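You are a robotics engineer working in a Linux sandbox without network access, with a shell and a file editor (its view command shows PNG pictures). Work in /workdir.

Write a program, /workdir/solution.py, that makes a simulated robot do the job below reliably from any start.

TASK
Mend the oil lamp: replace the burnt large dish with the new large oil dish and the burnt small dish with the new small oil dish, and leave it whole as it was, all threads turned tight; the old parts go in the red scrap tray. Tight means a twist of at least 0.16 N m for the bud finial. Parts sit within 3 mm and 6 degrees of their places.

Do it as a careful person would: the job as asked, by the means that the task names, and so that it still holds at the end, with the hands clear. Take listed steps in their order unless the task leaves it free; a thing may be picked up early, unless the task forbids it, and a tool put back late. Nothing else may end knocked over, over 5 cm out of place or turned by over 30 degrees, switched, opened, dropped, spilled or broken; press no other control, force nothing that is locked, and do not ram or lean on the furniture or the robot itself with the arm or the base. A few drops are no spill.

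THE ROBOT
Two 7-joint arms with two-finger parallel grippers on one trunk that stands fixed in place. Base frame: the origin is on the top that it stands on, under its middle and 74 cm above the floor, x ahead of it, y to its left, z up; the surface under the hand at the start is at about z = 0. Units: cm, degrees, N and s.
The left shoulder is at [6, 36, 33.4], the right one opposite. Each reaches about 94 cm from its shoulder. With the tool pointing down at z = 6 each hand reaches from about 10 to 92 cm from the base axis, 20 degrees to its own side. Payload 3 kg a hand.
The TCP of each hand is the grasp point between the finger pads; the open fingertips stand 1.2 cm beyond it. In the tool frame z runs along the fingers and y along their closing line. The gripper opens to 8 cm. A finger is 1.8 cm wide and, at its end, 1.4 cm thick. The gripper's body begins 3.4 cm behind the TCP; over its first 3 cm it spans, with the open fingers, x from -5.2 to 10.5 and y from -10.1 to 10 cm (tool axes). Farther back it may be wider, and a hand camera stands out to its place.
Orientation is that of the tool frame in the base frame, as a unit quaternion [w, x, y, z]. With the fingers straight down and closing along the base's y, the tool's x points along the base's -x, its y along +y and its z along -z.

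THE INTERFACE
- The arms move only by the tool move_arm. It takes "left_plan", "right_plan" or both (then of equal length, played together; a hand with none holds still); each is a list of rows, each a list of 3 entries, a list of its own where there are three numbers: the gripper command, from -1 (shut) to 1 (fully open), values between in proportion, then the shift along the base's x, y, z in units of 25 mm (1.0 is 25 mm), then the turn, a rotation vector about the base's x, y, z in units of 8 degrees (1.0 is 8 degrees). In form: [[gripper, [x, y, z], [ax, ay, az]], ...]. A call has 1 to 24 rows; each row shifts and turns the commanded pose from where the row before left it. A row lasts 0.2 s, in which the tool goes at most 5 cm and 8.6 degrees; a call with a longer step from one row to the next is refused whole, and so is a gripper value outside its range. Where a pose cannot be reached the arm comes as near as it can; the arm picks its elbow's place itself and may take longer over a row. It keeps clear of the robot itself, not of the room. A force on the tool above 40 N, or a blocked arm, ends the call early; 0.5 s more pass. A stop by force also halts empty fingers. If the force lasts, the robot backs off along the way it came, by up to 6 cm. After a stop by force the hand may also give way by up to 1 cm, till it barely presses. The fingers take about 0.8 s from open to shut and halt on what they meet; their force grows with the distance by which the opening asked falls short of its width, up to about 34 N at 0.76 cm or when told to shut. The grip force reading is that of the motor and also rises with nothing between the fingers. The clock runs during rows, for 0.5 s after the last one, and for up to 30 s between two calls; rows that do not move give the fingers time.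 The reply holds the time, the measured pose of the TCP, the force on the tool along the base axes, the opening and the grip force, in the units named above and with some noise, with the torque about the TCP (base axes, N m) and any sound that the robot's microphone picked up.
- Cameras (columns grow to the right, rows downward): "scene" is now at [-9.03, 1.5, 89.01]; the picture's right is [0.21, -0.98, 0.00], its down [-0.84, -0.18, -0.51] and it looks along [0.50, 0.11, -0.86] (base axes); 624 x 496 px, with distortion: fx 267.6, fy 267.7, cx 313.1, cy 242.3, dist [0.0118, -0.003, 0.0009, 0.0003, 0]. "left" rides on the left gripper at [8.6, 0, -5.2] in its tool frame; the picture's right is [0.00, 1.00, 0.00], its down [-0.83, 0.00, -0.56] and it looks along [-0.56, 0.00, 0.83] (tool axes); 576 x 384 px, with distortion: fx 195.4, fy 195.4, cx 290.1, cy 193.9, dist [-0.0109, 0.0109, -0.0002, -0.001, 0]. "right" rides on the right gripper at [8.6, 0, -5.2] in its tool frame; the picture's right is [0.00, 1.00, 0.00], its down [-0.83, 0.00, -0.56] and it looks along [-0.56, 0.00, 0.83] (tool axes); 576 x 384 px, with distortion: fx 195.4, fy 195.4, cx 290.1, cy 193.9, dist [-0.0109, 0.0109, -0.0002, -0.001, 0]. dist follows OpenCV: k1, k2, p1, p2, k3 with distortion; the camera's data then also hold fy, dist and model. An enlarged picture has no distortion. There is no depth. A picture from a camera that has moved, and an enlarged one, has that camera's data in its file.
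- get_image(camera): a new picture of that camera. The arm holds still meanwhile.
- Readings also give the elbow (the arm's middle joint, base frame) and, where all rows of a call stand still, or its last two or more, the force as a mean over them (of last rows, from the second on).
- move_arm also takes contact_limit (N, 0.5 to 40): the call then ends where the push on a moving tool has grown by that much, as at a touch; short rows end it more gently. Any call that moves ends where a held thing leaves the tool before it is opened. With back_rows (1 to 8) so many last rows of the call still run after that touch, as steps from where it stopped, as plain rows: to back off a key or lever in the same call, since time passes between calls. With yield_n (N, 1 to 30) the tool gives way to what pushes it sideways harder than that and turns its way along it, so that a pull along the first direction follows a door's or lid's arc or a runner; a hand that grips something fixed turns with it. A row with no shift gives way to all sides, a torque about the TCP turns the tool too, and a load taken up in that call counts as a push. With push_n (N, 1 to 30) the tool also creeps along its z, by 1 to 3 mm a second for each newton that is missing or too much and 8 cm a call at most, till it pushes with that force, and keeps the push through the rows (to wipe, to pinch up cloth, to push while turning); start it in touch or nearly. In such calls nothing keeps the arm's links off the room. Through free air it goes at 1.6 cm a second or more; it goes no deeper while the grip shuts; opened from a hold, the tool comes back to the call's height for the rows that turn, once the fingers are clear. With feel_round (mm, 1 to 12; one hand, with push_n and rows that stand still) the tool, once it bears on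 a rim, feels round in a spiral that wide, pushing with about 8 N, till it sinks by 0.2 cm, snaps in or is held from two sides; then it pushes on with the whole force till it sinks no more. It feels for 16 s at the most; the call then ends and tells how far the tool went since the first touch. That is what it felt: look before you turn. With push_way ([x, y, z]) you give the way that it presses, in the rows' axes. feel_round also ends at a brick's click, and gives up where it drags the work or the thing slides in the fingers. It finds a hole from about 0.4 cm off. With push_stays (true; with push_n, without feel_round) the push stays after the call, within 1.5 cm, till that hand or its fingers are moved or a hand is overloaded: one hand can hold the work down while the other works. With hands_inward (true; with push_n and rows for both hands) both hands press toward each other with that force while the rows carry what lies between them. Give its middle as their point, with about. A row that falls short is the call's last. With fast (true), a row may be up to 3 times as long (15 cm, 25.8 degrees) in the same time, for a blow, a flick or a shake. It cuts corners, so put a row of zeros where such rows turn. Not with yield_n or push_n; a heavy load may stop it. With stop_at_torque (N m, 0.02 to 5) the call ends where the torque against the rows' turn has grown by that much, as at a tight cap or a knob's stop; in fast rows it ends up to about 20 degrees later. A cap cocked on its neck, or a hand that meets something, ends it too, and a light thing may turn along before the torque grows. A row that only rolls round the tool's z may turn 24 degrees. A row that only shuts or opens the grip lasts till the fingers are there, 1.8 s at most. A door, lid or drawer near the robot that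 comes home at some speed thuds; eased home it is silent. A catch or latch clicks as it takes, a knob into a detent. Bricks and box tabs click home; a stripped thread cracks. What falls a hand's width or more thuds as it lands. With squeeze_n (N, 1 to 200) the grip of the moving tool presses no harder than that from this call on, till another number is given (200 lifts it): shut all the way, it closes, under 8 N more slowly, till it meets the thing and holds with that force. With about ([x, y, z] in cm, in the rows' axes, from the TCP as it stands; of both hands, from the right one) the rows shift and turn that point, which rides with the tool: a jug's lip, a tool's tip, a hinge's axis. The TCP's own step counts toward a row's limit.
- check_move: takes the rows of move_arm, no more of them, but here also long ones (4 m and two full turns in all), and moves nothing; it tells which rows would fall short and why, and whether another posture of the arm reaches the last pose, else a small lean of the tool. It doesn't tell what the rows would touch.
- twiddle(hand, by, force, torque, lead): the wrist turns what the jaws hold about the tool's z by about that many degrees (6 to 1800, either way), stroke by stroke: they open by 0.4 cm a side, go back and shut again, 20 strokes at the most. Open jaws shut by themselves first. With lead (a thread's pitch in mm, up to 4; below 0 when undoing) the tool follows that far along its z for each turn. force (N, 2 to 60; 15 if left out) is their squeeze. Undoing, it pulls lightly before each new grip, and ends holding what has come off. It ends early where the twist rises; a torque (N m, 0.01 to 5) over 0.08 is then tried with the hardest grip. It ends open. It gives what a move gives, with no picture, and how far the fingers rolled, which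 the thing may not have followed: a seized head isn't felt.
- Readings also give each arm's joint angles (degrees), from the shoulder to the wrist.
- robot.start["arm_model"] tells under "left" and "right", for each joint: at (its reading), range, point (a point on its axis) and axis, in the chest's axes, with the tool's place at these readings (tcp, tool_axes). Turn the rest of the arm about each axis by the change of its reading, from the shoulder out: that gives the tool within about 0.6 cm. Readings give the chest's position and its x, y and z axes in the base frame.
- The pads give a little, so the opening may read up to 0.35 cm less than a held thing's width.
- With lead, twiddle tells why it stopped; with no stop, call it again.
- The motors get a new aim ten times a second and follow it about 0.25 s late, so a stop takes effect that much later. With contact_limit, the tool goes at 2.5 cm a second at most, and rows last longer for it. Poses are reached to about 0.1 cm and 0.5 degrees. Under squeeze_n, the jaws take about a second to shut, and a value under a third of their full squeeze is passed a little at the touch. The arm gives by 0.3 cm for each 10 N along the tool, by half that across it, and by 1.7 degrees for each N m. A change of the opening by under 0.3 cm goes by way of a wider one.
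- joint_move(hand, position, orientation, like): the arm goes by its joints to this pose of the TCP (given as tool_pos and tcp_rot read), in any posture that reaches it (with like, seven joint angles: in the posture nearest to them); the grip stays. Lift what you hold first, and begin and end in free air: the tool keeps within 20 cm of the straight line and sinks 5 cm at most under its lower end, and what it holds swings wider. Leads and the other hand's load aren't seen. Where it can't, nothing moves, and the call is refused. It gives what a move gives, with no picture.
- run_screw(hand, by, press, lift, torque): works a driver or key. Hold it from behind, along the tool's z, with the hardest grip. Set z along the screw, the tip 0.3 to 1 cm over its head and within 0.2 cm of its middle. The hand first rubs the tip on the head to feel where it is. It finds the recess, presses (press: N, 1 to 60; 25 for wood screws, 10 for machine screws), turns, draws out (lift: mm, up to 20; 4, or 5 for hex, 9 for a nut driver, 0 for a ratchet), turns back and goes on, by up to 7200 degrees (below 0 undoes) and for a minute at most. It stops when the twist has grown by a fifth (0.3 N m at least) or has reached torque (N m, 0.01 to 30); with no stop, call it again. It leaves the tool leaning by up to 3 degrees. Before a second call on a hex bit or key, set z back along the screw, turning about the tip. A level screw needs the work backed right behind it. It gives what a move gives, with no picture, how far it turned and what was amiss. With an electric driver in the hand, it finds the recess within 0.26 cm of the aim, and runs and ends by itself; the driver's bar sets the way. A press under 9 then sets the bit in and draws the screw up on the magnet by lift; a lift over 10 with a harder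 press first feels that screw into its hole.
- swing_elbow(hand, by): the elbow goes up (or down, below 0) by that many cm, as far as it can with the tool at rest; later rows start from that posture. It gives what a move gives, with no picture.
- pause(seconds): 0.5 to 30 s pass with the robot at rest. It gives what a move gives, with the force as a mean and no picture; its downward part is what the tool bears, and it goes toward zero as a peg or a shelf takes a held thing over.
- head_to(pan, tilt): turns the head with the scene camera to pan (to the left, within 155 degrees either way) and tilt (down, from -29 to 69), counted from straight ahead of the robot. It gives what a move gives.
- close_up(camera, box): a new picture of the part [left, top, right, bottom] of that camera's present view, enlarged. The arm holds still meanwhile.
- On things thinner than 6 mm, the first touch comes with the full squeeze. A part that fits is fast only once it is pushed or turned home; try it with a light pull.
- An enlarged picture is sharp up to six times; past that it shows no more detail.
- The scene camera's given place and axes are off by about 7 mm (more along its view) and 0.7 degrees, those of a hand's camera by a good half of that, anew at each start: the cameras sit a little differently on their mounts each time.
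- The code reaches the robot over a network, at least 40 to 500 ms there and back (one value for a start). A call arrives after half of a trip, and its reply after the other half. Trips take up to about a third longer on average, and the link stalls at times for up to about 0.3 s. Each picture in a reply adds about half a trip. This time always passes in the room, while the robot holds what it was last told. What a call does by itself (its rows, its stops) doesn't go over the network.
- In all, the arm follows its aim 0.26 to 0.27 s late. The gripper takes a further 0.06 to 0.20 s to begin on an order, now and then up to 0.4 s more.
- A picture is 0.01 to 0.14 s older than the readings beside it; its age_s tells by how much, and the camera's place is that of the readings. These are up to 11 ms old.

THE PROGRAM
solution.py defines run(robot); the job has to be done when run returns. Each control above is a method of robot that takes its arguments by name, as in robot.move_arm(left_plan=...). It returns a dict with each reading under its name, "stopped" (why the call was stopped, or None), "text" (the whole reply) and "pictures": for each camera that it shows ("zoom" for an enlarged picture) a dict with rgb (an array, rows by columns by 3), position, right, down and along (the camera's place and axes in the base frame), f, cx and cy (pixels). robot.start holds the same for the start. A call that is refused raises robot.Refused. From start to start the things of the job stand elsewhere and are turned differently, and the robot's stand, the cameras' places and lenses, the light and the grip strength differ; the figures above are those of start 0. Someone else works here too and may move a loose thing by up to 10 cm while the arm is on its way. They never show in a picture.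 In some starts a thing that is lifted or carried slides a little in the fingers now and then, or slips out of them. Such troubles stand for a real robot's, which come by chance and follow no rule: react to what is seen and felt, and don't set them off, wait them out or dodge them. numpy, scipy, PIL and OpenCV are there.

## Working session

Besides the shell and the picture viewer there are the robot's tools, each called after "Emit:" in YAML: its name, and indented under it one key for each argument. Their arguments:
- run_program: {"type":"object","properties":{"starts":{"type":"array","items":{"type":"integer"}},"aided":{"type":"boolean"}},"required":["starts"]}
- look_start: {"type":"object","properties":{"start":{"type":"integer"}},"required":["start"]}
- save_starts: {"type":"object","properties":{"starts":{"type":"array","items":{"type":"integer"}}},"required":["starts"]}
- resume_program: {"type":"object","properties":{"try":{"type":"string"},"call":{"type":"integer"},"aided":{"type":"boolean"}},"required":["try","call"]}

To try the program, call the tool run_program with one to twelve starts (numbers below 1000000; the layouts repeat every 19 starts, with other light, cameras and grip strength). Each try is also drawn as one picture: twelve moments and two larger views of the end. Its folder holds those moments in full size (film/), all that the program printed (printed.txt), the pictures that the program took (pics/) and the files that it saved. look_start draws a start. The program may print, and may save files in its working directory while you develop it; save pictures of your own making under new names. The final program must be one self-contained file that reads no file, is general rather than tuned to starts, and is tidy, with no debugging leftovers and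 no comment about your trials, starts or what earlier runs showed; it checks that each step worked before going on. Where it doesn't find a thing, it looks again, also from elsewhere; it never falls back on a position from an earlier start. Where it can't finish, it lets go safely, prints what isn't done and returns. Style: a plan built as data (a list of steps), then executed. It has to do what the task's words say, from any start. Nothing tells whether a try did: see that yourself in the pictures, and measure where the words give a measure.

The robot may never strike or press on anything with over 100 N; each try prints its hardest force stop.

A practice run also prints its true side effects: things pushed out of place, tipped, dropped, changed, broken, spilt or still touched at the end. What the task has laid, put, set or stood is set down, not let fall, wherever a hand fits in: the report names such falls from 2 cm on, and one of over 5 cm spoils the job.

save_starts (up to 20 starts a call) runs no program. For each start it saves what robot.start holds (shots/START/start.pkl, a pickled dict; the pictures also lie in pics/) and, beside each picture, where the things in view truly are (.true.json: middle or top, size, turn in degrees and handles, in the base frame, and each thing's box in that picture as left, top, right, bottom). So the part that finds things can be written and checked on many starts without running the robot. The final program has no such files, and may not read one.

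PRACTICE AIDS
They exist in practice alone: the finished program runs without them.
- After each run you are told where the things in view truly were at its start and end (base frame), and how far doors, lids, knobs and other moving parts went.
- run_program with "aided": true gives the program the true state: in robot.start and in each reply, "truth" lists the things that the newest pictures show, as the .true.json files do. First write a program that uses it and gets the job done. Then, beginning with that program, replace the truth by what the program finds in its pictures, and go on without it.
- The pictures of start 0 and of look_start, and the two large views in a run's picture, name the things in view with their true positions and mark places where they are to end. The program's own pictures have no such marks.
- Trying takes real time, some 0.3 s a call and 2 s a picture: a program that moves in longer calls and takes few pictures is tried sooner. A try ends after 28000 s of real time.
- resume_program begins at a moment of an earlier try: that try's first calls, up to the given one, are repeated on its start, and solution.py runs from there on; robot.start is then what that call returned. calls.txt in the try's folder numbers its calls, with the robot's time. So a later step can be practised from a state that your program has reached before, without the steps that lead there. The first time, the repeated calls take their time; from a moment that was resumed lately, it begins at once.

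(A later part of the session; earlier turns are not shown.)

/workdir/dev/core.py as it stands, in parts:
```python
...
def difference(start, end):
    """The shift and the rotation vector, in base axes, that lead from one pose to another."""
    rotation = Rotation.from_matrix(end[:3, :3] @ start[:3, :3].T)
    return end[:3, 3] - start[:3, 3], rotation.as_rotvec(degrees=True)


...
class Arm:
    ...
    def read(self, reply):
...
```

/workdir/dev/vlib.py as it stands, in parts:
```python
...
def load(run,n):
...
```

Emit:
run_program:
  starts: [0,4,5,9,12,16]
  aided: true

```text
start 0: the program ran to its end; ended at 787 s after 426 calls; force stops 0; side effects: none; picture: runs/017_start0/film.png
truly, at the start (base frame, cm): oil lamp foot middle [18.1, 2.9, 5.7], turned -102.0 degrees; large oil dish middle [21.8, 53.3, 1.0], turned -80.0 degrees; small oil dish middle [35.7, 25.2, 1.0], turned -61.0 degrees; bud finial middle [18.1, 2.9, 13.5], turned -102.0 degrees; burnt large dish middle [17.7, 3.0, 5.4], turned -102.0 degrees; burnt small dish middle [17.8, 3.0, 11.3], turned -102.0 degrees; scrap top [29.0, -21.0, 0.4], turned -90.0 degrees; leaflet middle [58.1, 15.4, 13.3], turned -87.0 degrees
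truly, at the end (base frame, cm): oil lamp foot middle [18.1, 2.9, 5.7], turned -102.0 degrees; large oil dish middle [18.1, 3.2, 5.4], turned -174.0 degrees; small oil dish middle [18.0, 2.7, 11.3], turned -30.0 degrees; bud finial middle [18.1, 2.9, 13.5], turned 112.0 degrees; burnt large dish middle [34.2, -18.3, 1.4], turned -141.0 degrees; burnt small dish middle [27.5, -26.2, 1.4], turned -43.0 degrees; scrap top [29.0, -21.1, 0.4], turned -90.0 degrees; red scrap tray middle [29.0, -21.1, 1.1], turned -90.0 degrees; leaflet middle [58.1, 15.4, 13.3], turned -87.0 degrees
4 troubles / The lamp is mended.

start 4: the program ran to its end; ended at 622 s after 354 calls; force stops 0; side effects: none; picture: runs/017_start4/film.png
truly, at the start (base frame, cm): oil lamp foot middle [32.6, -17.4, 5.7], turned -85.0 degrees; large oil dish middle [17.0, 0.7, 1.0], turned -45.0 degrees; lamp stem middle [32.6, -17.4, 7.5], turned -85.0 degrees; small oil dish middle [9.1, 19.4, 1.0], turned -156.0 degrees; bud finial middle [32.6, -17.4, 13.5], turned -85.0 degrees; burnt large dish middle [32.3, -17.4, 5.4], turned -85.0 degrees; burnt small dish middle [32.4, -17.4, 11.3], turned -85.0 degrees; scrap top [56.6, -36.8, 0.4], turned -45.0 degrees; leaflet middle [64.5, 0.2, 13.3], turned -44.0 degrees; red scrap tray middle [56.6, -36.8, 1.1], turned -45.0 degrees
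truly, at the end (base frame, cm): oil lamp foot middle [32.5, -17.4, 5.7], turned -85.0 degrees; large oil dish middle [32.2, -17.4, 5.4], turned -85.0 degrees; lamp stem middle [32.5, -17.4, 7.5], turned -116.0 degrees; small oil dish middle [32.4, -17.2, 11.3], turned -157.0 degrees; bud finial middle [32.5, -17.4, 13.5], turned 119.0 degrees; burnt large dish middle [54.1, -39.7, 1.4], turned -144.0 degrees; burnt small dish middle [59.4, -27.4, 1.4], turned 99.0 degrees; scrap top [56.6, -36.8, 0.4], turned -45.0 degrees; red scrap tray middle [56.6, -36.8, 1.1], turned -45.0 degrees
1 troubles / The lamp is mended.

start 5: the program ran to its end; ended at 543 s after 320 calls; force stops 0; side effects: none; picture: runs/017_start5/film.png
truly, at the start (base frame, cm): oil lamp foot middle [20.6, -15.4, 5.7], turned -61.0 degrees; large oil dish middle [30.4, -33.1, 1.0], turned -91.0 degrees; small oil dish middle [13.7, 2.4, 1.0], turned 108.0 degrees; bud finial middle [20.6, -15.4, 13.5], turned -61.0 degrees; burnt large dish middle [20.3, -15.5, 5.4], turned -61.0 degrees; burnt small dish middle [20.4, -15.5, 11.3], turned -61.0 degrees; leaflet middle [52.4, -30.4, 13.3], turned -88.0 degrees
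truly, at the end (base frame, cm): oil lamp foot middle [20.6, -15.4, 5.7], turned -61.0 degrees; large oil dish middle [20.4, -15.2, 5.4], turned -133.0 degrees; small oil dish middle [20.9, -15.5, 11.3], turned 83.0 degrees; bud finial middle [20.6, -15.4, 13.5], turned -36.0 degrees; burnt large dish middle [18.9, -55.8, 1.4], turned -159.0 degrees; burnt small dish middle [31.2, -56.0, 1.4], turned 171.0 degrees; scrap top [24.0, -56.0, 0.4], turned -90.0 degrees; red scrap tray middle [24.0, -56.0, 1.1], turned -90.0 degrees; leaflet middle [52.4, -30.4, 13.3], turned -88.0 degrees
0 troubles / The lamp is mended.

start 9: the program ran to its end; ended at 489 s after 279 calls; force stops 0; side effects: none; picture: runs/017_start9/film.png
truly, at the start (base frame, cm): oil lamp foot middle [35.2, -21.1, 5.7], turned -84.0 degrees; large oil dish middle [51.3, 13.2, 1.0], turned 160.0 degrees; lamp stem middle [35.2, -21.1, 7.5], turned -84.0 degrees; small oil dish middle [42.0, 28.9, 1.0], turned -147.0 degrees; bud finial middle [35.2, -21.1, 13.5], turned -84.0 degrees; burnt large dish middle [34.9, -21.1, 5.4], turned -84.0 degrees; burnt small dish middle [35.0, -21.1, 11.3], turned -84.0 degrees; scrap top [34.0, -46.0, 0.4], turned -90.0 degrees; leaflet middle [61.4, -26.2, 13.3], turned -85.0 degrees; red scrap tray middle [34.0, -46.0, 1.1], turned -90.0 degrees
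truly, at the end (base frame, cm): oil lamp foot middle [35.2, -21.1, 5.7], turned -85.0 degrees; large oil dish middle [35.1, -20.8, 5.4], turned -158.0 degrees; lamp stem middle [35.2, -21.1, 7.5], turned -88.0 degrees; small oil dish middle [35.1, -21.3, 11.3], turned -13.0 degrees; bud finial middle [35.2, -21.1, 13.5], turned -27.0 degrees; burnt large dish middle [38.4, -46.0, 1.4], turned -129.0 degrees; burnt small dish middle [27.0, -46.1, 1.4], turned 66.0 degrees; scrap top [34.0, -46.0, 0.4], turned -90.0 degrees
0 troubles / The lamp is mended.

start 12: the program ran to its end; ended at 681 s after 397 calls; force stops 0; side effects: none; picture: runs/017_start12/film.png
truly, at the start (base frame, cm): oil lamp foot middle [50.9, 13.3, 5.7], turned -100.0 degrees; large oil dish middle [19.9, 10.4, 1.0], turned 17.0 degrees; lamp stem middle [50.9, 13.3, 7.5], turned -100.0 degrees; small oil dish middle [34.8, 42.4, 1.0], turned -32.0 degrees; bud finial middle [50.9, 13.3, 13.5], turned -100.0 degrees; burnt large dish middle [50.6, 13.4, 5.4], turned -100.0 degrees; burnt small dish middle [50.7, 13.3, 11.3], turned -100.0 degrees; scrap top [39.0, -21.0, 0.4], turned -90.0 degrees; leaflet middle [69.7, 9.4, 13.3], turned -91.0 degrees; red scrap tray middle [39.0, -21.0, 1.1], turned -90.0 degrees
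truly, at the end (base frame, cm): oil lamp foot middle [50.9, 13.3, 5.7], turned -100.0 degrees; large oil dish middle [51.2, 13.1, 5.4], turned 44.0 degrees; lamp stem middle [50.9, 13.4, 7.5], turned -102.0 degrees; small oil dish middle [50.7, 13.3, 11.3], turned -101.0 degrees; bud finial middle [50.9, 13.3, 13.5], turned 151.0 degrees; burnt large dish middle [34.0, -19.0, 1.4], turned 24.0 degrees; burnt small dish middle [46.7, -20.8, 1.4], turned 141.0 degrees; scrap top [39.0, -21.0, 0.4], turned -90.0 degrees
3 troubles / The lamp is mended.

start 16: the program ran to its end; ended at 986 s after 533 calls; force stops 0; side effects: none; picture: runs/017_start16/film.png
truly, at the start (base frame, cm): oil lamp foot middle [21.3, -31.3, 5.7], turned -107.0 degrees; large oil dish middle [16.1, -10.5, 1.0], turned -29.0 degrees; small oil dish middle [17.2, 8.2, 1.0], turned -49.0 degrees; bud finial middle [21.3, -31.3, 13.5], turned -107.0 degrees; burnt large dish middle [21.0, -31.2, 5.4], turned -107.0 degrees; burnt small dish middle [21.1, -31.2, 11.3], turned -107.0 degrees; leaflet middle [57.5, -33.6, 13.3], turned -89.0 degrees
truly, at the end (base frame, cm): oil lamp foot middle [21.4, -31.2, 5.7], turned -107.0 degrees; large oil dish middle [21.1, -31.4, 5.4], turned -35.0 degrees; lamp stem middle [21.4, -31.2, 7.5], turned -101.0 degrees; small oil dish middle [21.5, -31.4, 11.3], turned 37.0 degrees; bud finial middle [21.4, -31.2, 13.5], turned -166.0 degrees; burnt large dish middle [28.4, -55.5, 1.4], turned -126.0 degrees; burnt small dish middle [16.8, -60.9, 1.4], turned 144.0 degrees; scrap top [24.0, -56.0, 0.4], turned -90.0 degrees; red scrap tray middle [24.0, -56.0, 1.1], turned -90.0 degrees
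5 troubles / The lamp is mended.
```

```bash
cd /workdir; cat > tr.sh <<'E'
#!/bin/bash
for d in /workdir/runs/$1*; do echo "#### $(basename $d)"; grep -E -B${2:-1} "^Trouble|FIND|Traceback|Error|Not done" $d/log.txt | grep -v '^--' | sed -E 's/ +/ /g; s/stopped in row [0-9]+ \((left|right) hand\)://; s/; the commanded.*//' | cut -c1-130; done
E
chmod +x tr.sh; ./tr.sh 017; grep -h " tray \[" runs/017*/log.txt | sed -E 's/ +/ /g'; grep -H BIG runs/017*/log.txt | sed -E 's/ +/ /g; s/runs.017_start//; s/.log.txt//' | cut -c1-110
```

```text
#### 017_start0
 STOP right 176.1  the held thing left the tool
Trouble: the burnt small dish slipped out of the right hand
 lead 0.88 [28.53 -6.53] last [ 35.79 -21.3 13.81]
 FIND v12 burnt small dish n 578 sup 0.80 [28.66 -5.59 0.94] err [ 0.04 -0.02 -0.06] lean 1.6/0
 lower 2.14 F [0.6 0.7 1.3] w 0.34 ): the force on the tool changed
Trouble: the burnt small dish does not go all the way down
 v20 stem lamp sup 0.93 0.96 err [-0.01 -0.04 -0. ] lean 0.0/0
 FIND v24 burnt small dish n 578 sup 0.82 [35.97 -0.07 0.99] err [-0.02 -0.07 -0.01] lean 0.2/0
 lower 1.28 F [ 0.3 1.9 -1.4] w 0.28 : the force on the tool changed 
Trouble: the burnt large dish does not go all the way down
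 STOP left 465.6  the held thing left the tool
Trouble: the new large dish slipped out of the left hand
 lead 0.95 [29.9 46.4] last [32.76 34.06 11.98]
 FIND v47 new large dish n 578 sup 0.93 [30.17 47.01 1.01] err [ 0.05 -0. 0.01] lean 0.4/0
#### 017_start12
 STOP left 311.7  the held thing left the tool
Trouble: the new small dish slipped out of the left hand
 lead 1.0 [38.16 36.72] last [43.2 27.07 13.93]
 FIND v38 new small dish n 578 sup 0.87 [38.2 36.76 1.02] err [0.02 0.02 0.02] lean 0.1/0
 at grip F [ 0.5 0.4 -1.7] w 1.31 
Trouble: the new small dish slipped out of the left hand
 lead 1.0 [38.13 36.8 ] last [38.2 36.77 6.05]
 FIND v43 new small dish n 578 sup 0.88 [38.19 36.81 1. ] err [ 0.02 -0.03 -0. ] lean 0.2/0
 lead 1.0 [ 47.1 -25.5] last [ 46.59 -16.71 1.4 ]
 FIND v61 burnt small dish n 578 sup 0.85 [ 46.45 -25.42 1.38] err [ 0.06 -0.02 -0.02] lean 0.1/0
 STOP left 603.2  the held thing left the tool
Trouble: the burnt small dish slipped out of the left hand
 lead 0.99 [ 47.2 -25.2] last [ 46.41 -25.4 6.31]
 FIND v66 burnt small dish n 578 sup 0.85 [ 46.68 -25.33 1.37] err [-0.02 -0.03 -0.03] lean 0.2/0
#### 017_start16
 at grip F [0.1 0.7 0.4] w 4.23 
Trouble: the left hand did not get hold of the stem
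stem left table None 0.44
Trouble: the left hand did not arrive: no way is clear
stem left table None 0.44
Trouble: the left hand did not arrive: no way is clear
stem left table None 0.44
Trouble: the left hand did not arrive: no way is clear
stem left table None 0.44
Trouble: the left hand did not arrive: no way is clear
#### 017_start4
 v19 burnt small dish tray sup 0.40 0.40 err [ 0.05 0.23 -0.8 ] lean 0.0/14 BIG
Trouble: the burnt small dish is not where it should be
 lead 1.0 [ 53. -47.4] last [ 53.46 -46.54 1.4 ]
 FIND v20 burnt small dish n 578 sup 0.85 [ 53.25 -46.71 2.17] err [-0.07 -0.03 -0.03] lean 13.9/14
#### 017_start5
#### 017_start9
 tray [0.42] [-0.42 -0.01] 0 -> 0.48 [ 2.71 -2.44] 87
 tray [0.17] [ 2.71 -2.44] 87 -> 0.49 [3.43 2.66] -89
 tray [0.25] [3.43 2.66] -89 -> 0.6 [-0.2 -0.5] 4
 tray [0.23] [-0.2 -0.5] 4 -> 0.33 [0.64 1.28] -72
 tray [0.51] [ 0.32 -0.11] 0 -> 0.54 [-0.69 -0.42] 2
 tray [0.43] [ 0.32 -0.11] 0 -> 0.36 [-12.43 1.34] -22
 tray [0.42] [ 0.32 -0.11] 0 -> 0.35 [0.36 0.92] -65
 tray [0.41] [0.36 1. ] -7 -> 0.56 [-0.5 -0.2] 5
 tray [0.21] [-0.5 -0.2] 5 -> 0.38 [ 0.2 -0.3] 4
 tray [0.31] [-0.48 0.85] 0 -> 0.49 [-1.27 -1.8 ] 1
 tray [0.39] [-1.27 -1.8 ] 1 -> 0.63 [1.3 1. ] 6
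 tray [0.16] [1.3 1. ] 6 -> 0.34 [ 5. -5.2] -7
 tray [0.37] [-0.37 0.49] -3 -> 0.45 [-0.13 -0.05] -3
 tray [0.52] [-0.13 -0.05] -3 -> 0.58 [ 0.48 -0.16] 0
 tray [0.32] [ 0.41 -0.21] -5 -> 0.41 [0.15 0.23] 2
 tray [0.52] [0.15 0.23] 2 -> 0.57 [-0.78 -0.13] 0
0: v42 burnt large dish hand sup 0.80 0.80 err [-0.19 0.01 -0.1 ] lean 10.6/12 BIG
0: v80 finial lamp sup 0.74 0.35 err [ 0.04 -0.04 0.5 ] lean 0.0/0 BIG
12: v60 finial lamp sup 0.68 0.23 err [-0.04 -0.01 0.55] lean 0.0/0 BIG
16: v18 burnt small dish hand sup 0.86 0.86 err [-0.05 0.14 0.23] lean 2.7/2 BIG
16: v20 burnt small dish hand sup 0.86 0.86 err [0.05 0.07 0.22] lean 0.4/1 BIG
16: v21 burnt small dish tray sup 0.76 0.76 err [0.08 0.15 0. ] lean 0.0/0 BIG
16: v23 stem lamp sup 0.80 0.88 err [ 0.26 0.07 -0. ] lean 0.0/0 BIG
16: v24 stem hand sup 0.97 0.97 err [0.3 0.17 0.09] lean 0.3/0 BIG
16: v25 stem hand sup 0.97 0.97 err [0.19 0.29 0.08] lean 0.4/1 BIG
16: v26 stem table sup 0.85 0.85 err [0.19 0.23 0. ] lean 0.0/0 BIG
16: v32 burnt large dish hand sup 0.86 0.86 err [ 0.12 -0.04 0.24] lean 1.1/1 BIG
16: v34 burnt large dish hand sup 0.85 0.85 err [ 0.17 -0.04 0.21] lean 0.2/0 BIG
16: v43 stem table sup 0.08 0.08 err [3.25 4.72 0. ] lean 0.0/0 BIG
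16: v66 finial lamp sup 0.75 0.31 err [-0. 0.09 0.59] lean 0.0/0 BIG
4: v17 burnt small dish tray sup 0.36 0.36 err [-0.2 -0. -0.8] lean 0.0/14 BIG
4: v18 burnt small dish tray sup 0.43 0.43 err [ 0.13 0.2 -0.8 ] lean 0.0/14 BIG
4: v19 burnt small dish tray sup 0.40 0.40 err [ 0.05 0.23 -0.8 ] lean 0.0/14 BIG
4: v29 burnt small dish hand sup 0.86 0.86 err [-0.06 -0.21 0. ] lean 0.5/1 BIG
4: v42 new large dish table sup 0.84 0.84 err [-0.19 0.01 -0. ] lean 0.0/0 BIG
4: v43 new large dish table sup 0.76 0.76 err [-0.25 -0.03 -0. ] lean 0.0/0 BIG
4: v69 finial lamp sup 0.67 0.34 err [-0.08 0.01 0.53] lean 0.0/0 BIG
5: v16 burnt small dish hand sup 0.85 0.85 err [-0.03 -0.23 0.09] lean 3.1/3 BIG
5: v23 burnt large dish hand sup 0.89 0.89 err [ 0.15 0.12 -0.01] lean 1.2/1 BIG
5: v48 finial hand sup 0.87 0.87 err [-0.09 -0.14 -0.08] lean 1.3/0 BIG
5: v54 finial lamp sup 0.66 0.36 err [-0.03 0.07 0.5 ] lean 0.0/0 BIG
9: v44 finial hand sup 0.88 0.88 err [-0.15 -0.03 -0.08] lean 0.9/0 BIG
9: v50 finial lamp sup 0.69 0.37 err [-0.07 0.06 0.51] lean 0.0/0 BIG
```

```bash
cd /workdir; grep -H "camera" runs/017*/log.txt | sed -E 's/ +/ /g; s/runs.017_start//; s/.log.txt//'; python3 - <<'E'
exec(open('/workdir/dev/vlib.py').read())
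CAM=pickle.load(open('dev/cam016.pkl','rb'))
for k,v in CAM.items():
    if k[0][9:] in ('4','5','16','9'): print(k,*difference(np.eye(4),v))
E
sed -n '/== stand the stem/,/== put the burnt large/p' runs/017_start16/log.txt | cut -c1-120; grep -n "" runs/017_start16/calls.txt | sed -n '1,3p' | cut -c1-200; grep -A3 "head pan" runs/017_start9/log.txt | cut -c1-400
```

```text
0: camera right [0.24 0.11 0.57] [ 0.24 0.03 -0.18] [0.85, 0.85, 0.84, 0.9]
0: camera left [ 0.01 -0.22 0.38] [ 0.01 -0.01 -0.03] [0.93, 0.92, 0.88, 0.87]
0: camera right [-0.01 0.01 0.04] [ 0.08 0.01 -0.05] [0.82, 0.85, 0.87, 0.86]
12: camera left [-0.4 -0.17 0.86] [-0.03 -0.37 0.08] [0.81, 0.85, 0.91, 0.8]
16: camera left [-0.17 -0.07 0.16] [ 0.1 0.26 -0.28] [0.84, 0.82, 0.87, 0.87]
16: camera right [ 0.3 0.25 -0.65] [ 0.03 -0.22 -0.28] [0.62, 0.75, 0.83, 0.58]
4: camera left [ 0.06 -0.44 0.4 ] [-0.03 0.34 0.09] [0.86, 0.85, 0.94, 0.87]
4: camera right [-0.09 -0.28 -0.07] [-0.06 0.21 -0.18] [0.87, 0.84, 0.8, 0.82]
5: camera left [0.17 0.14 1.04] [-0.08 0.08 -0.08] [0.83, 0.86, 0.9, 0.87]
5: camera right [-0.11 0.31 0.65] [-0.12 0.18 0.06] [0.86, 0.83, 0.86, 0.83]
9: camera left [-0.06 0.3 0.43] [-0.02 -0.12 0.35] [0.85, 0.83, 0.84, 0.84]
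('016_start16', 'left') [-0.16 -0.1   0.17] [-0.01  0.33 -0.53]
('016_start16', 'right') [ 0.42  0.   -0.55] [-0.34 -0.63 -0.05]
('016_start4', 'left') [ 0.23 -0.43  0.41] [-0.07 -0.2   0.87]
('016_start4', 'right') [ 0.05 -0.32 -0.05] [-0.09 -0.04 -0.18]
('016_start5', 'left') [0.16 0.12 1.01] [-0.17  0.05  0.24]
('016_start5', 'right') [0.02 0.19 0.63] [-0.37 -0.07  0.04]
('016_start9', 'left') [-0.07  0.31  0.42] [-0.02 -0.06  0.19]
== stand the stem aside 299.6 362.4
stem left table None 0.45
   v22 stem lamp sup 0.88 0.93 err [ 0.03 -0.05 -0.  ] lean 0.0/0
   at grip F [0.1 0.7 0.4] w 4.23 
Trouble: the left hand did not get hold of the stem
stem left table None 0.44
Trouble: the left hand did not arrive: no way is clear
stem left table None 0.44
Trouble: the left hand did not arrive: no way is clear
stem left table None 0.44
Trouble: the left hand did not arrive: no way is clear
stem left table None 0.44
Trouble: the left hand did not arrive: no way is clear
stem right table [42.  0.  0.] 1.64
   v23 stem lamp sup 0.80 0.88 err [ 0.26  0.07 -0.  ] lean 0.0/0 BIG
   at grip F [-0.5  0.  -0.5] w 4.21 
   v24 stem hand sup 0.97 0.97 err [0.3  0.17 0.09] lean 0.3/0 BIG
   v25 stem hand sup 0.97 0.97 err [0.19 0.29 0.08] lean 0.4/1 BIG
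   STOP right 445.2 stopped in row 12 (right hand): the force on the tool changed by as much as was asked; the commanded
   lower 0.38 F [-0.2 -0.1  0.1] w 2.73 d): the force on the tool change
   v26 stem table sup 0.85 0.85 err [0.19 0.23 0.  ] lean 0.0/0 BIG
== put the burnt large dish in the tray 416.8 448.9
1:1 3.8 s move_arm
2:2 6.0 s move_arm
3:3 6.3 s get_image
head pan, tilt: [-13.1, 59.6]
fingers rolled: 11.0
strokes: 2
stopped: the twist at the wrist rose to the torque asked for
```

```bash
cd /workdir && ls && wc -l dev/p*.py && cat build.sh && cat dev/p1_base.py dev/p1b_shapes.py
```

```text
build.sh
dev
dev_aided_backup
lg.sh
mk.sh
mont.py
pics
runs
shots
solution.py
start0
tr.sh
  100 dev/p1_base.py
  147 dev/p1b_shapes.py
  173 dev/p2_motion.py
  124 dev/p2b_room.py
  160 dev/p3_coarse.py
  224 dev/p3b_edges.py
   46 dev/p4_aided.py
   73 dev/p4_eye.py
  707 dev/p5_job.py
 1754 total
#!/bin/bash
cd /workdir/dev
cat p1_base.py p1b_shapes.py p2_motion.py p2b_room.py p3_coarse.py p3b_edges.py p4_eye.py p5_job.py > core.py
if [ "$1" = final ]; then grep -v '# DEV' core.py > ../solution.py; else cat core.py x_dev.py $1 x_tail.py > ../solution.py; fi
"""Mend the oil lamp: swap its two burnt dishes for the new ones and screw the finial tight.

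Lengths are in cm and angles in degrees. A pose is a 4 x 4 matrix in the base frame. A thing's
own frame has its origin in the middle of its underside and z up its axis; a dish's x points
at one of its five spouts.
"""
from dataclasses import dataclass, replace

import cv2
import numpy as np
from scipy import ndimage
from scipy.spatial.transform import Rotation


class Trouble(Exception):
    """Something did not work out as it should."""


# ---------------------------------------------------------------- geometry

X, Y, Z = np.eye(3)


def turn(axis, degrees):
    pose = np.eye(4)
    pose[:3, :3] = Rotation.from_rotvec(np.asarray(axis, float) * degrees, degrees=True).as_matrix()
    return pose


def shift(vector):
    pose = np.eye(4)
    pose[:len(vector), 3] = vector
    return pose


def upright(position, yaw=0.0):
    return shift(position) @ turn(Z, yaw)


def raised(pose, height):
    return shift(Z * height) @ pose


def inverse(pose):
    return np.linalg.inv(pose)


def carry(pose, points):
    """The points, given in the frame of a pose (or of a stack of poses), in the outer frame."""
    return points @ np.swapaxes(pose[..., :3, :3], -1, -2) + pose[..., None, :3, 3]


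def length(vectors):
    return np.linalg.norm(vectors, axis=-1)


def unit(vectors):
    return vectors / np.maximum(length(vectors), 1e-9)[..., None]


def wrap(degrees, period=360.0):
    return (degrees + period / 2) % period - period / 2


def bearing(vectors):
    return np.degrees(np.arctan2(vectors[..., 1], vectors[..., 0]))


def ring(radius, height, degrees):
    angles = np.radians(degrees)
    return np.stack(np.broadcast_arrays(radius * np.cos(angles), radius * np.sin(angles), height), -1)


def lean(pose):
    """How far the z axis of a pose is from pointing straight up."""
    return float(np.degrees(np.arccos(np.clip(pose[2, 2], -1, 1))))


def difference(start, end):
    """The shift and the rotation vector, in base axes, that lead from one pose to another."""
    rotation = Rotation.from_matrix(end[:3, :3] @ start[:3, :3].T)
    return end[:3, 3] - start[:3, 3], rotation.as_rotvec(degrees=True)


def nudged(pose, step, rotation):
    moved = turn(rotation, 1.0) @ pose
    moved[:3, 3] = pose[:3, 3] + step
    return moved


def line(start, end, pace=4.0, turn_pace=8.0):
    """Evenly spaced poses from just after start up to end."""
    step, rotation = difference(start, end)
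    count = max(1, int(np.ceil(max(length(step) / pace, length(rotation) / turn_pace))))
    return [nudged(start, step * k / count, rotation * k / count) for k in range(1, count + 1)]


FINGERS_DOWN = turn(Y, 180)
ROUND = np.arange(0, 360, 30.0)


# ---------------------------------------------------------------- the things

SPOUT_SPACING = 72.0
SPOUT_WIDTH = 8.4


class Shape:
    """A turned part, from its section: a closed line of corners (radius, height, flare at the spouts, crease).

    bulk: upright cylinders (radius, height) that hold it. grip: where the TCP goes, as (radius, height).
    opening: of the jaws, to go round it. thickness: the least and the most that shut jaws read on it.
    """

    def __init__(self, section, bulk, grip=None, opening=0.0, thickness=None, rim=0.0):
        self.bulk, self.grip, self.opening, self.thickness, self.rim = bulk, grip, opening, thickness, rim
        self.radius, self.height = bulk[0][0], bulk[-1][1]
        corners = np.array(section + section[:1], float)
        self.corners, self.sides = corners[:-1, :2], np.diff(corners[:, :2], axis=0)
        counts = np.ceil(length(self.sides) / 0.25)
        steps = np.concatenate([k + np.arange(count) / count for k, count in enumerate(counts)])
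        radius, height, flare, crease = (np.interp(steps, range(len(corners)), values)[:, None] for values in corners.T)
        angles = np.arange(0, 360, 3.0)
        mesh = ring(radius + flare * np.exp(-(wrap(angles, SPOUT_SPACING) / SPOUT_WIDTH) ** 2), height, angles)
        around, along = np.roll(mesh, -1, 1) - mesh, np.roll(mesh, -1, 0) - mesh
        normals = unit(np.cross(around + np.roll(around, -1, 0), along + np.roll(along, -1, 1)))
        self.edge_middles = np.vstack([mesh + around / 2, mesh + along / 2]).reshape(-1, 3)
        self.edge_ways = np.vstack([around, along]).reshape(-1, 3)
        self.edge_faces = np.array([[normals, normals], [np.roll(normals, 1, k) for k in (0, 1)]]).reshape(2, -1, 3)
        self.edge_creases = np.repeat([(crease[:, 0] == 1) & (steps % 1 == 0), steps < 0], len(angles))
        self.edge_levels = (self.edge_faces * self.edge_middles).sum(-1)

    def edges(self, eye):
        """The short edges that may show from a point: their middles, their ways, and the way out of the part."""
        front = self.edge_faces @ eye > self.edge_levels
        chosen = (front[0] != front[1]) | (self.edge_creases & front[0])
        return self.edge_middles[chosen], self.edge_ways[chosen], unit(self.edge_faces[:, chosen].sum(0))

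    def distance(self, points):
        flat = np.stack([length(points[..., :2]), points[..., 2]], -1)[..., None, :] - self.corners
        shares = np.clip((flat * self.sides).sum(-1) / (self.sides ** 2).sum(-1), 0, 1)
        return length(flat - shares[..., None] * self.sides).min(-1)

    def hides(self, points, eye):
        """Whether the line from each point to the eye goes through one of the part's cones."""
        along = unit(self.sides)
        across = along[:, ::-1] * [1, -1]
        start, way = points[:, None], (eye - points)[:, None]
        level, climb = (self.corners * across).sum(1) - across[:, 1] * start[..., 2], -across[:, 1] * way[..., 2]
        a, b, c = (across[:, 0] ** 2 * (u * v)[..., :2].sum(-1) - rest
                   for u, v, rest in ((way, way, climb ** 2), (way, start, climb * level), (start, start, level ** 2)))
        root = np.sqrt(np.maximum(b * b - a * c, 0))
        share = np.array([root - b, -root - b]) / np.where(a == 0, 1e-12, a)
        hit = start + share[..., None] * way
        flat = np.stack([length(hit[..., :2]), hit[..., 2]], -1) - self.corners - self.sides / 2
        return ((np.abs(share - 0.5) < 0.5) & (np.abs((flat * across).sum(-1)) < 1e-3)
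                & (np.abs((flat * along).sum(-1)) < length(self.sides) / 2)).any((0, 2))


def dish_shape(rim):
    wall = [(1.0, 0, 0, 1), (0.36, 1.28, 0.02, 0), (0.01, 1.94, 0.127, 0), (0.06, 2.0, 0.133, 0), (0.18, 2.0, 0.129, 0),
            (0.24, 1.86, 0.11, 0), (0.6, 1.1, 0.04, 0), (0.96, 0.3, 0, 1)]
    section = [(rim - inside, height, rim * flare, crease) for inside, height, flare, crease in wall]
    return Shape([(0.5, 0, 0, 1), *section, (0.36, 0.3, 0, 1)], ((1.13 * rim, 2.0),),
                 (rim - 0.04, 2.2), 1.3, (0.2, 0.7), rim)


def round_shape(corners, *details):
    return Shape([(radius, height, 0, crease) for radius, height, crease in corners], *details)


LARGE_DISH = dish_shape(5.8)
SMALL_DISH = dish_shape(4.2)
FOOT = round_shape([(0, 0, 0), (5.8, 0, 0), (6, 0.63, 1), (5.2, 0.9, 1), (4.97, 1.3, 1), (3.28, 1.67, 1), (1.42, 2.85, 1),
                    (1.2, 3.6, 0), (1.82, 4.4, 1), (0.3, 4.4, 1), (0.3, 11.27, 0), (0.2, 11.4, 1), (0, 11.4, 0)],
                   ((6.0, 0.7), (5.2, 1.5), (3.4, 2.6), (1.9, 4.4), (0.4, 11.4)))
STEM = round_shape([(0.36, 0, 1), (1.5, 0, 1), (1.49, 0.4, 1), (0.91, 0.7, 1), (0.8, 1.3, 0), (1.38, 2.33, 0),
                    (1.38, 3.27, 0), (0.8, 4.3, 0), (0.91, 4.9, 1), (1.49, 5.2, 1), (1.5, 5.6, 1), (0.36, 5.6, 1)],
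                   ((1.5, 5.6),), (0, 3.7), 4.2, (2.3, 3.1))
FINIAL = round_shape([(0, 0, 0), (1.1, 0, 1), (1.1, 0.3, 1), (0.75, 0.7, 1), (0.74, 1.74, 0), (1.22, 2.54, 0),
                      (1.22, 3.69, 0), (0.37, 5.16, 0), (0.1, 5.8, 1), (0, 5.8, 0)],
                     ((1.3, 5.8),), (0, 3.2), 3.6, (2.1, 2.8))

WALL_SLOPE = 23.0
ROD_TOP = 11.4
THREAD_PITCH, THREAD_LENGTH = 0.1, 0.62
TIGHT = 0.28        # N m, with a margin over what is asked
TRAY_HALF, TRAY_FLOOR, TRAY_HEIGHT = np.array([10.0, 13.0]), 0.4, 2.2
LEAFLET_HALF_WIDTH, LEAFLET_HALF_DEPTH, LEAFLET_HEIGHT = 21.0, 9.65, 26.5


@dataclass(eq=False)
class Part:
    name: str
    shape: Shape
    seat: float                 # its height on the lamp
    colour: str
    place: str                  # upright on the "lamp", "table" or "tray"; else "hand", "loose" or "lost"
    pose: np.ndarray = None
    measured: bool = False      # whether its pose comes from a close look

    def middle(self):
        return self.pose[:3, 3] + self.pose[:3, 2] * self.shape.height / 2

    def hulls(self, margin=0.0):
        return [carry(self.pose, np.vstack([ring(radius + margin, z, ROUND) for z in (0, height)]))
                for radius, height in self.shape.bulk]


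def lamp_parts():
    return [Part("foot", FOOT, 0.0, "brass", "lamp"),
            Part("burnt large dish", LARGE_DISH, 4.4, "dark", "lamp"),
            Part("stem", STEM, 4.7, "brass", "lamp"),
            Part("burnt small dish", SMALL_DISH, 10.3, "dark", "lamp"),
            Part("finial", FINIAL, 10.6, "brass", "lamp"),
            Part("new large dish", LARGE_DISH, 4.4, "brass", "table"),
            Part("new small dish", SMALL_DISH, 10.3, "brass", "table")]


@dataclass
class Grip:
    """A way to hold a part. The tool's poses in the part's frame differ only by a turn of the part."""
    poses: np.ndarray
    opening: float
    thickness: tuple


def grips(shape, unusual=False):
    """A dish is pinched by its wall between two spouts, and a slim part is taken from above.

    The unusual grips come at a slant, or take a slim part from its side or by its ends.
    """
    radius, height = shape.grip
    jaws = shape.opening, shape.thickness
    if shape.rim:
        pinch = shift([radius, 0, height]) @ turn(Y, WALL_SLOPE)
        firsts = [(turn(Z, SPOUT_SPACING / 2 + aside) @ pinch @ shift(Z * abs(slant) / 100) @ turn(X, slant)
                   @ turn(Z, side), jaws)
                  for aside in (0, -12, 12) for slant in ((-25, 25) if unusual else (0,)) for side in (90, -90)]
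    elif unusual:
        middle = shift([0.45, 0, 2.95])
        firsts = [(middle @ turn(Y, slant) @ turn(Z, side), jaws) for slant in (34, 62, 90, 120) for side in (0, 180)]
        firsts += [(middle @ turn(Y, 90) @ turn(Z, side), (7.0, (5.1, 6.0))) for side in (90, -90)]
    else:
        firsts = [(shift(Z * height), jaws)]
    spins = np.array([turn(Z, spin) for spin in np.arange(0, 360, SPOUT_SPACING if shape.rim else 10)])
    return [Grip(spins @ first @ FINGERS_DOWN, *jaws) for first, jaws in firsts]
```

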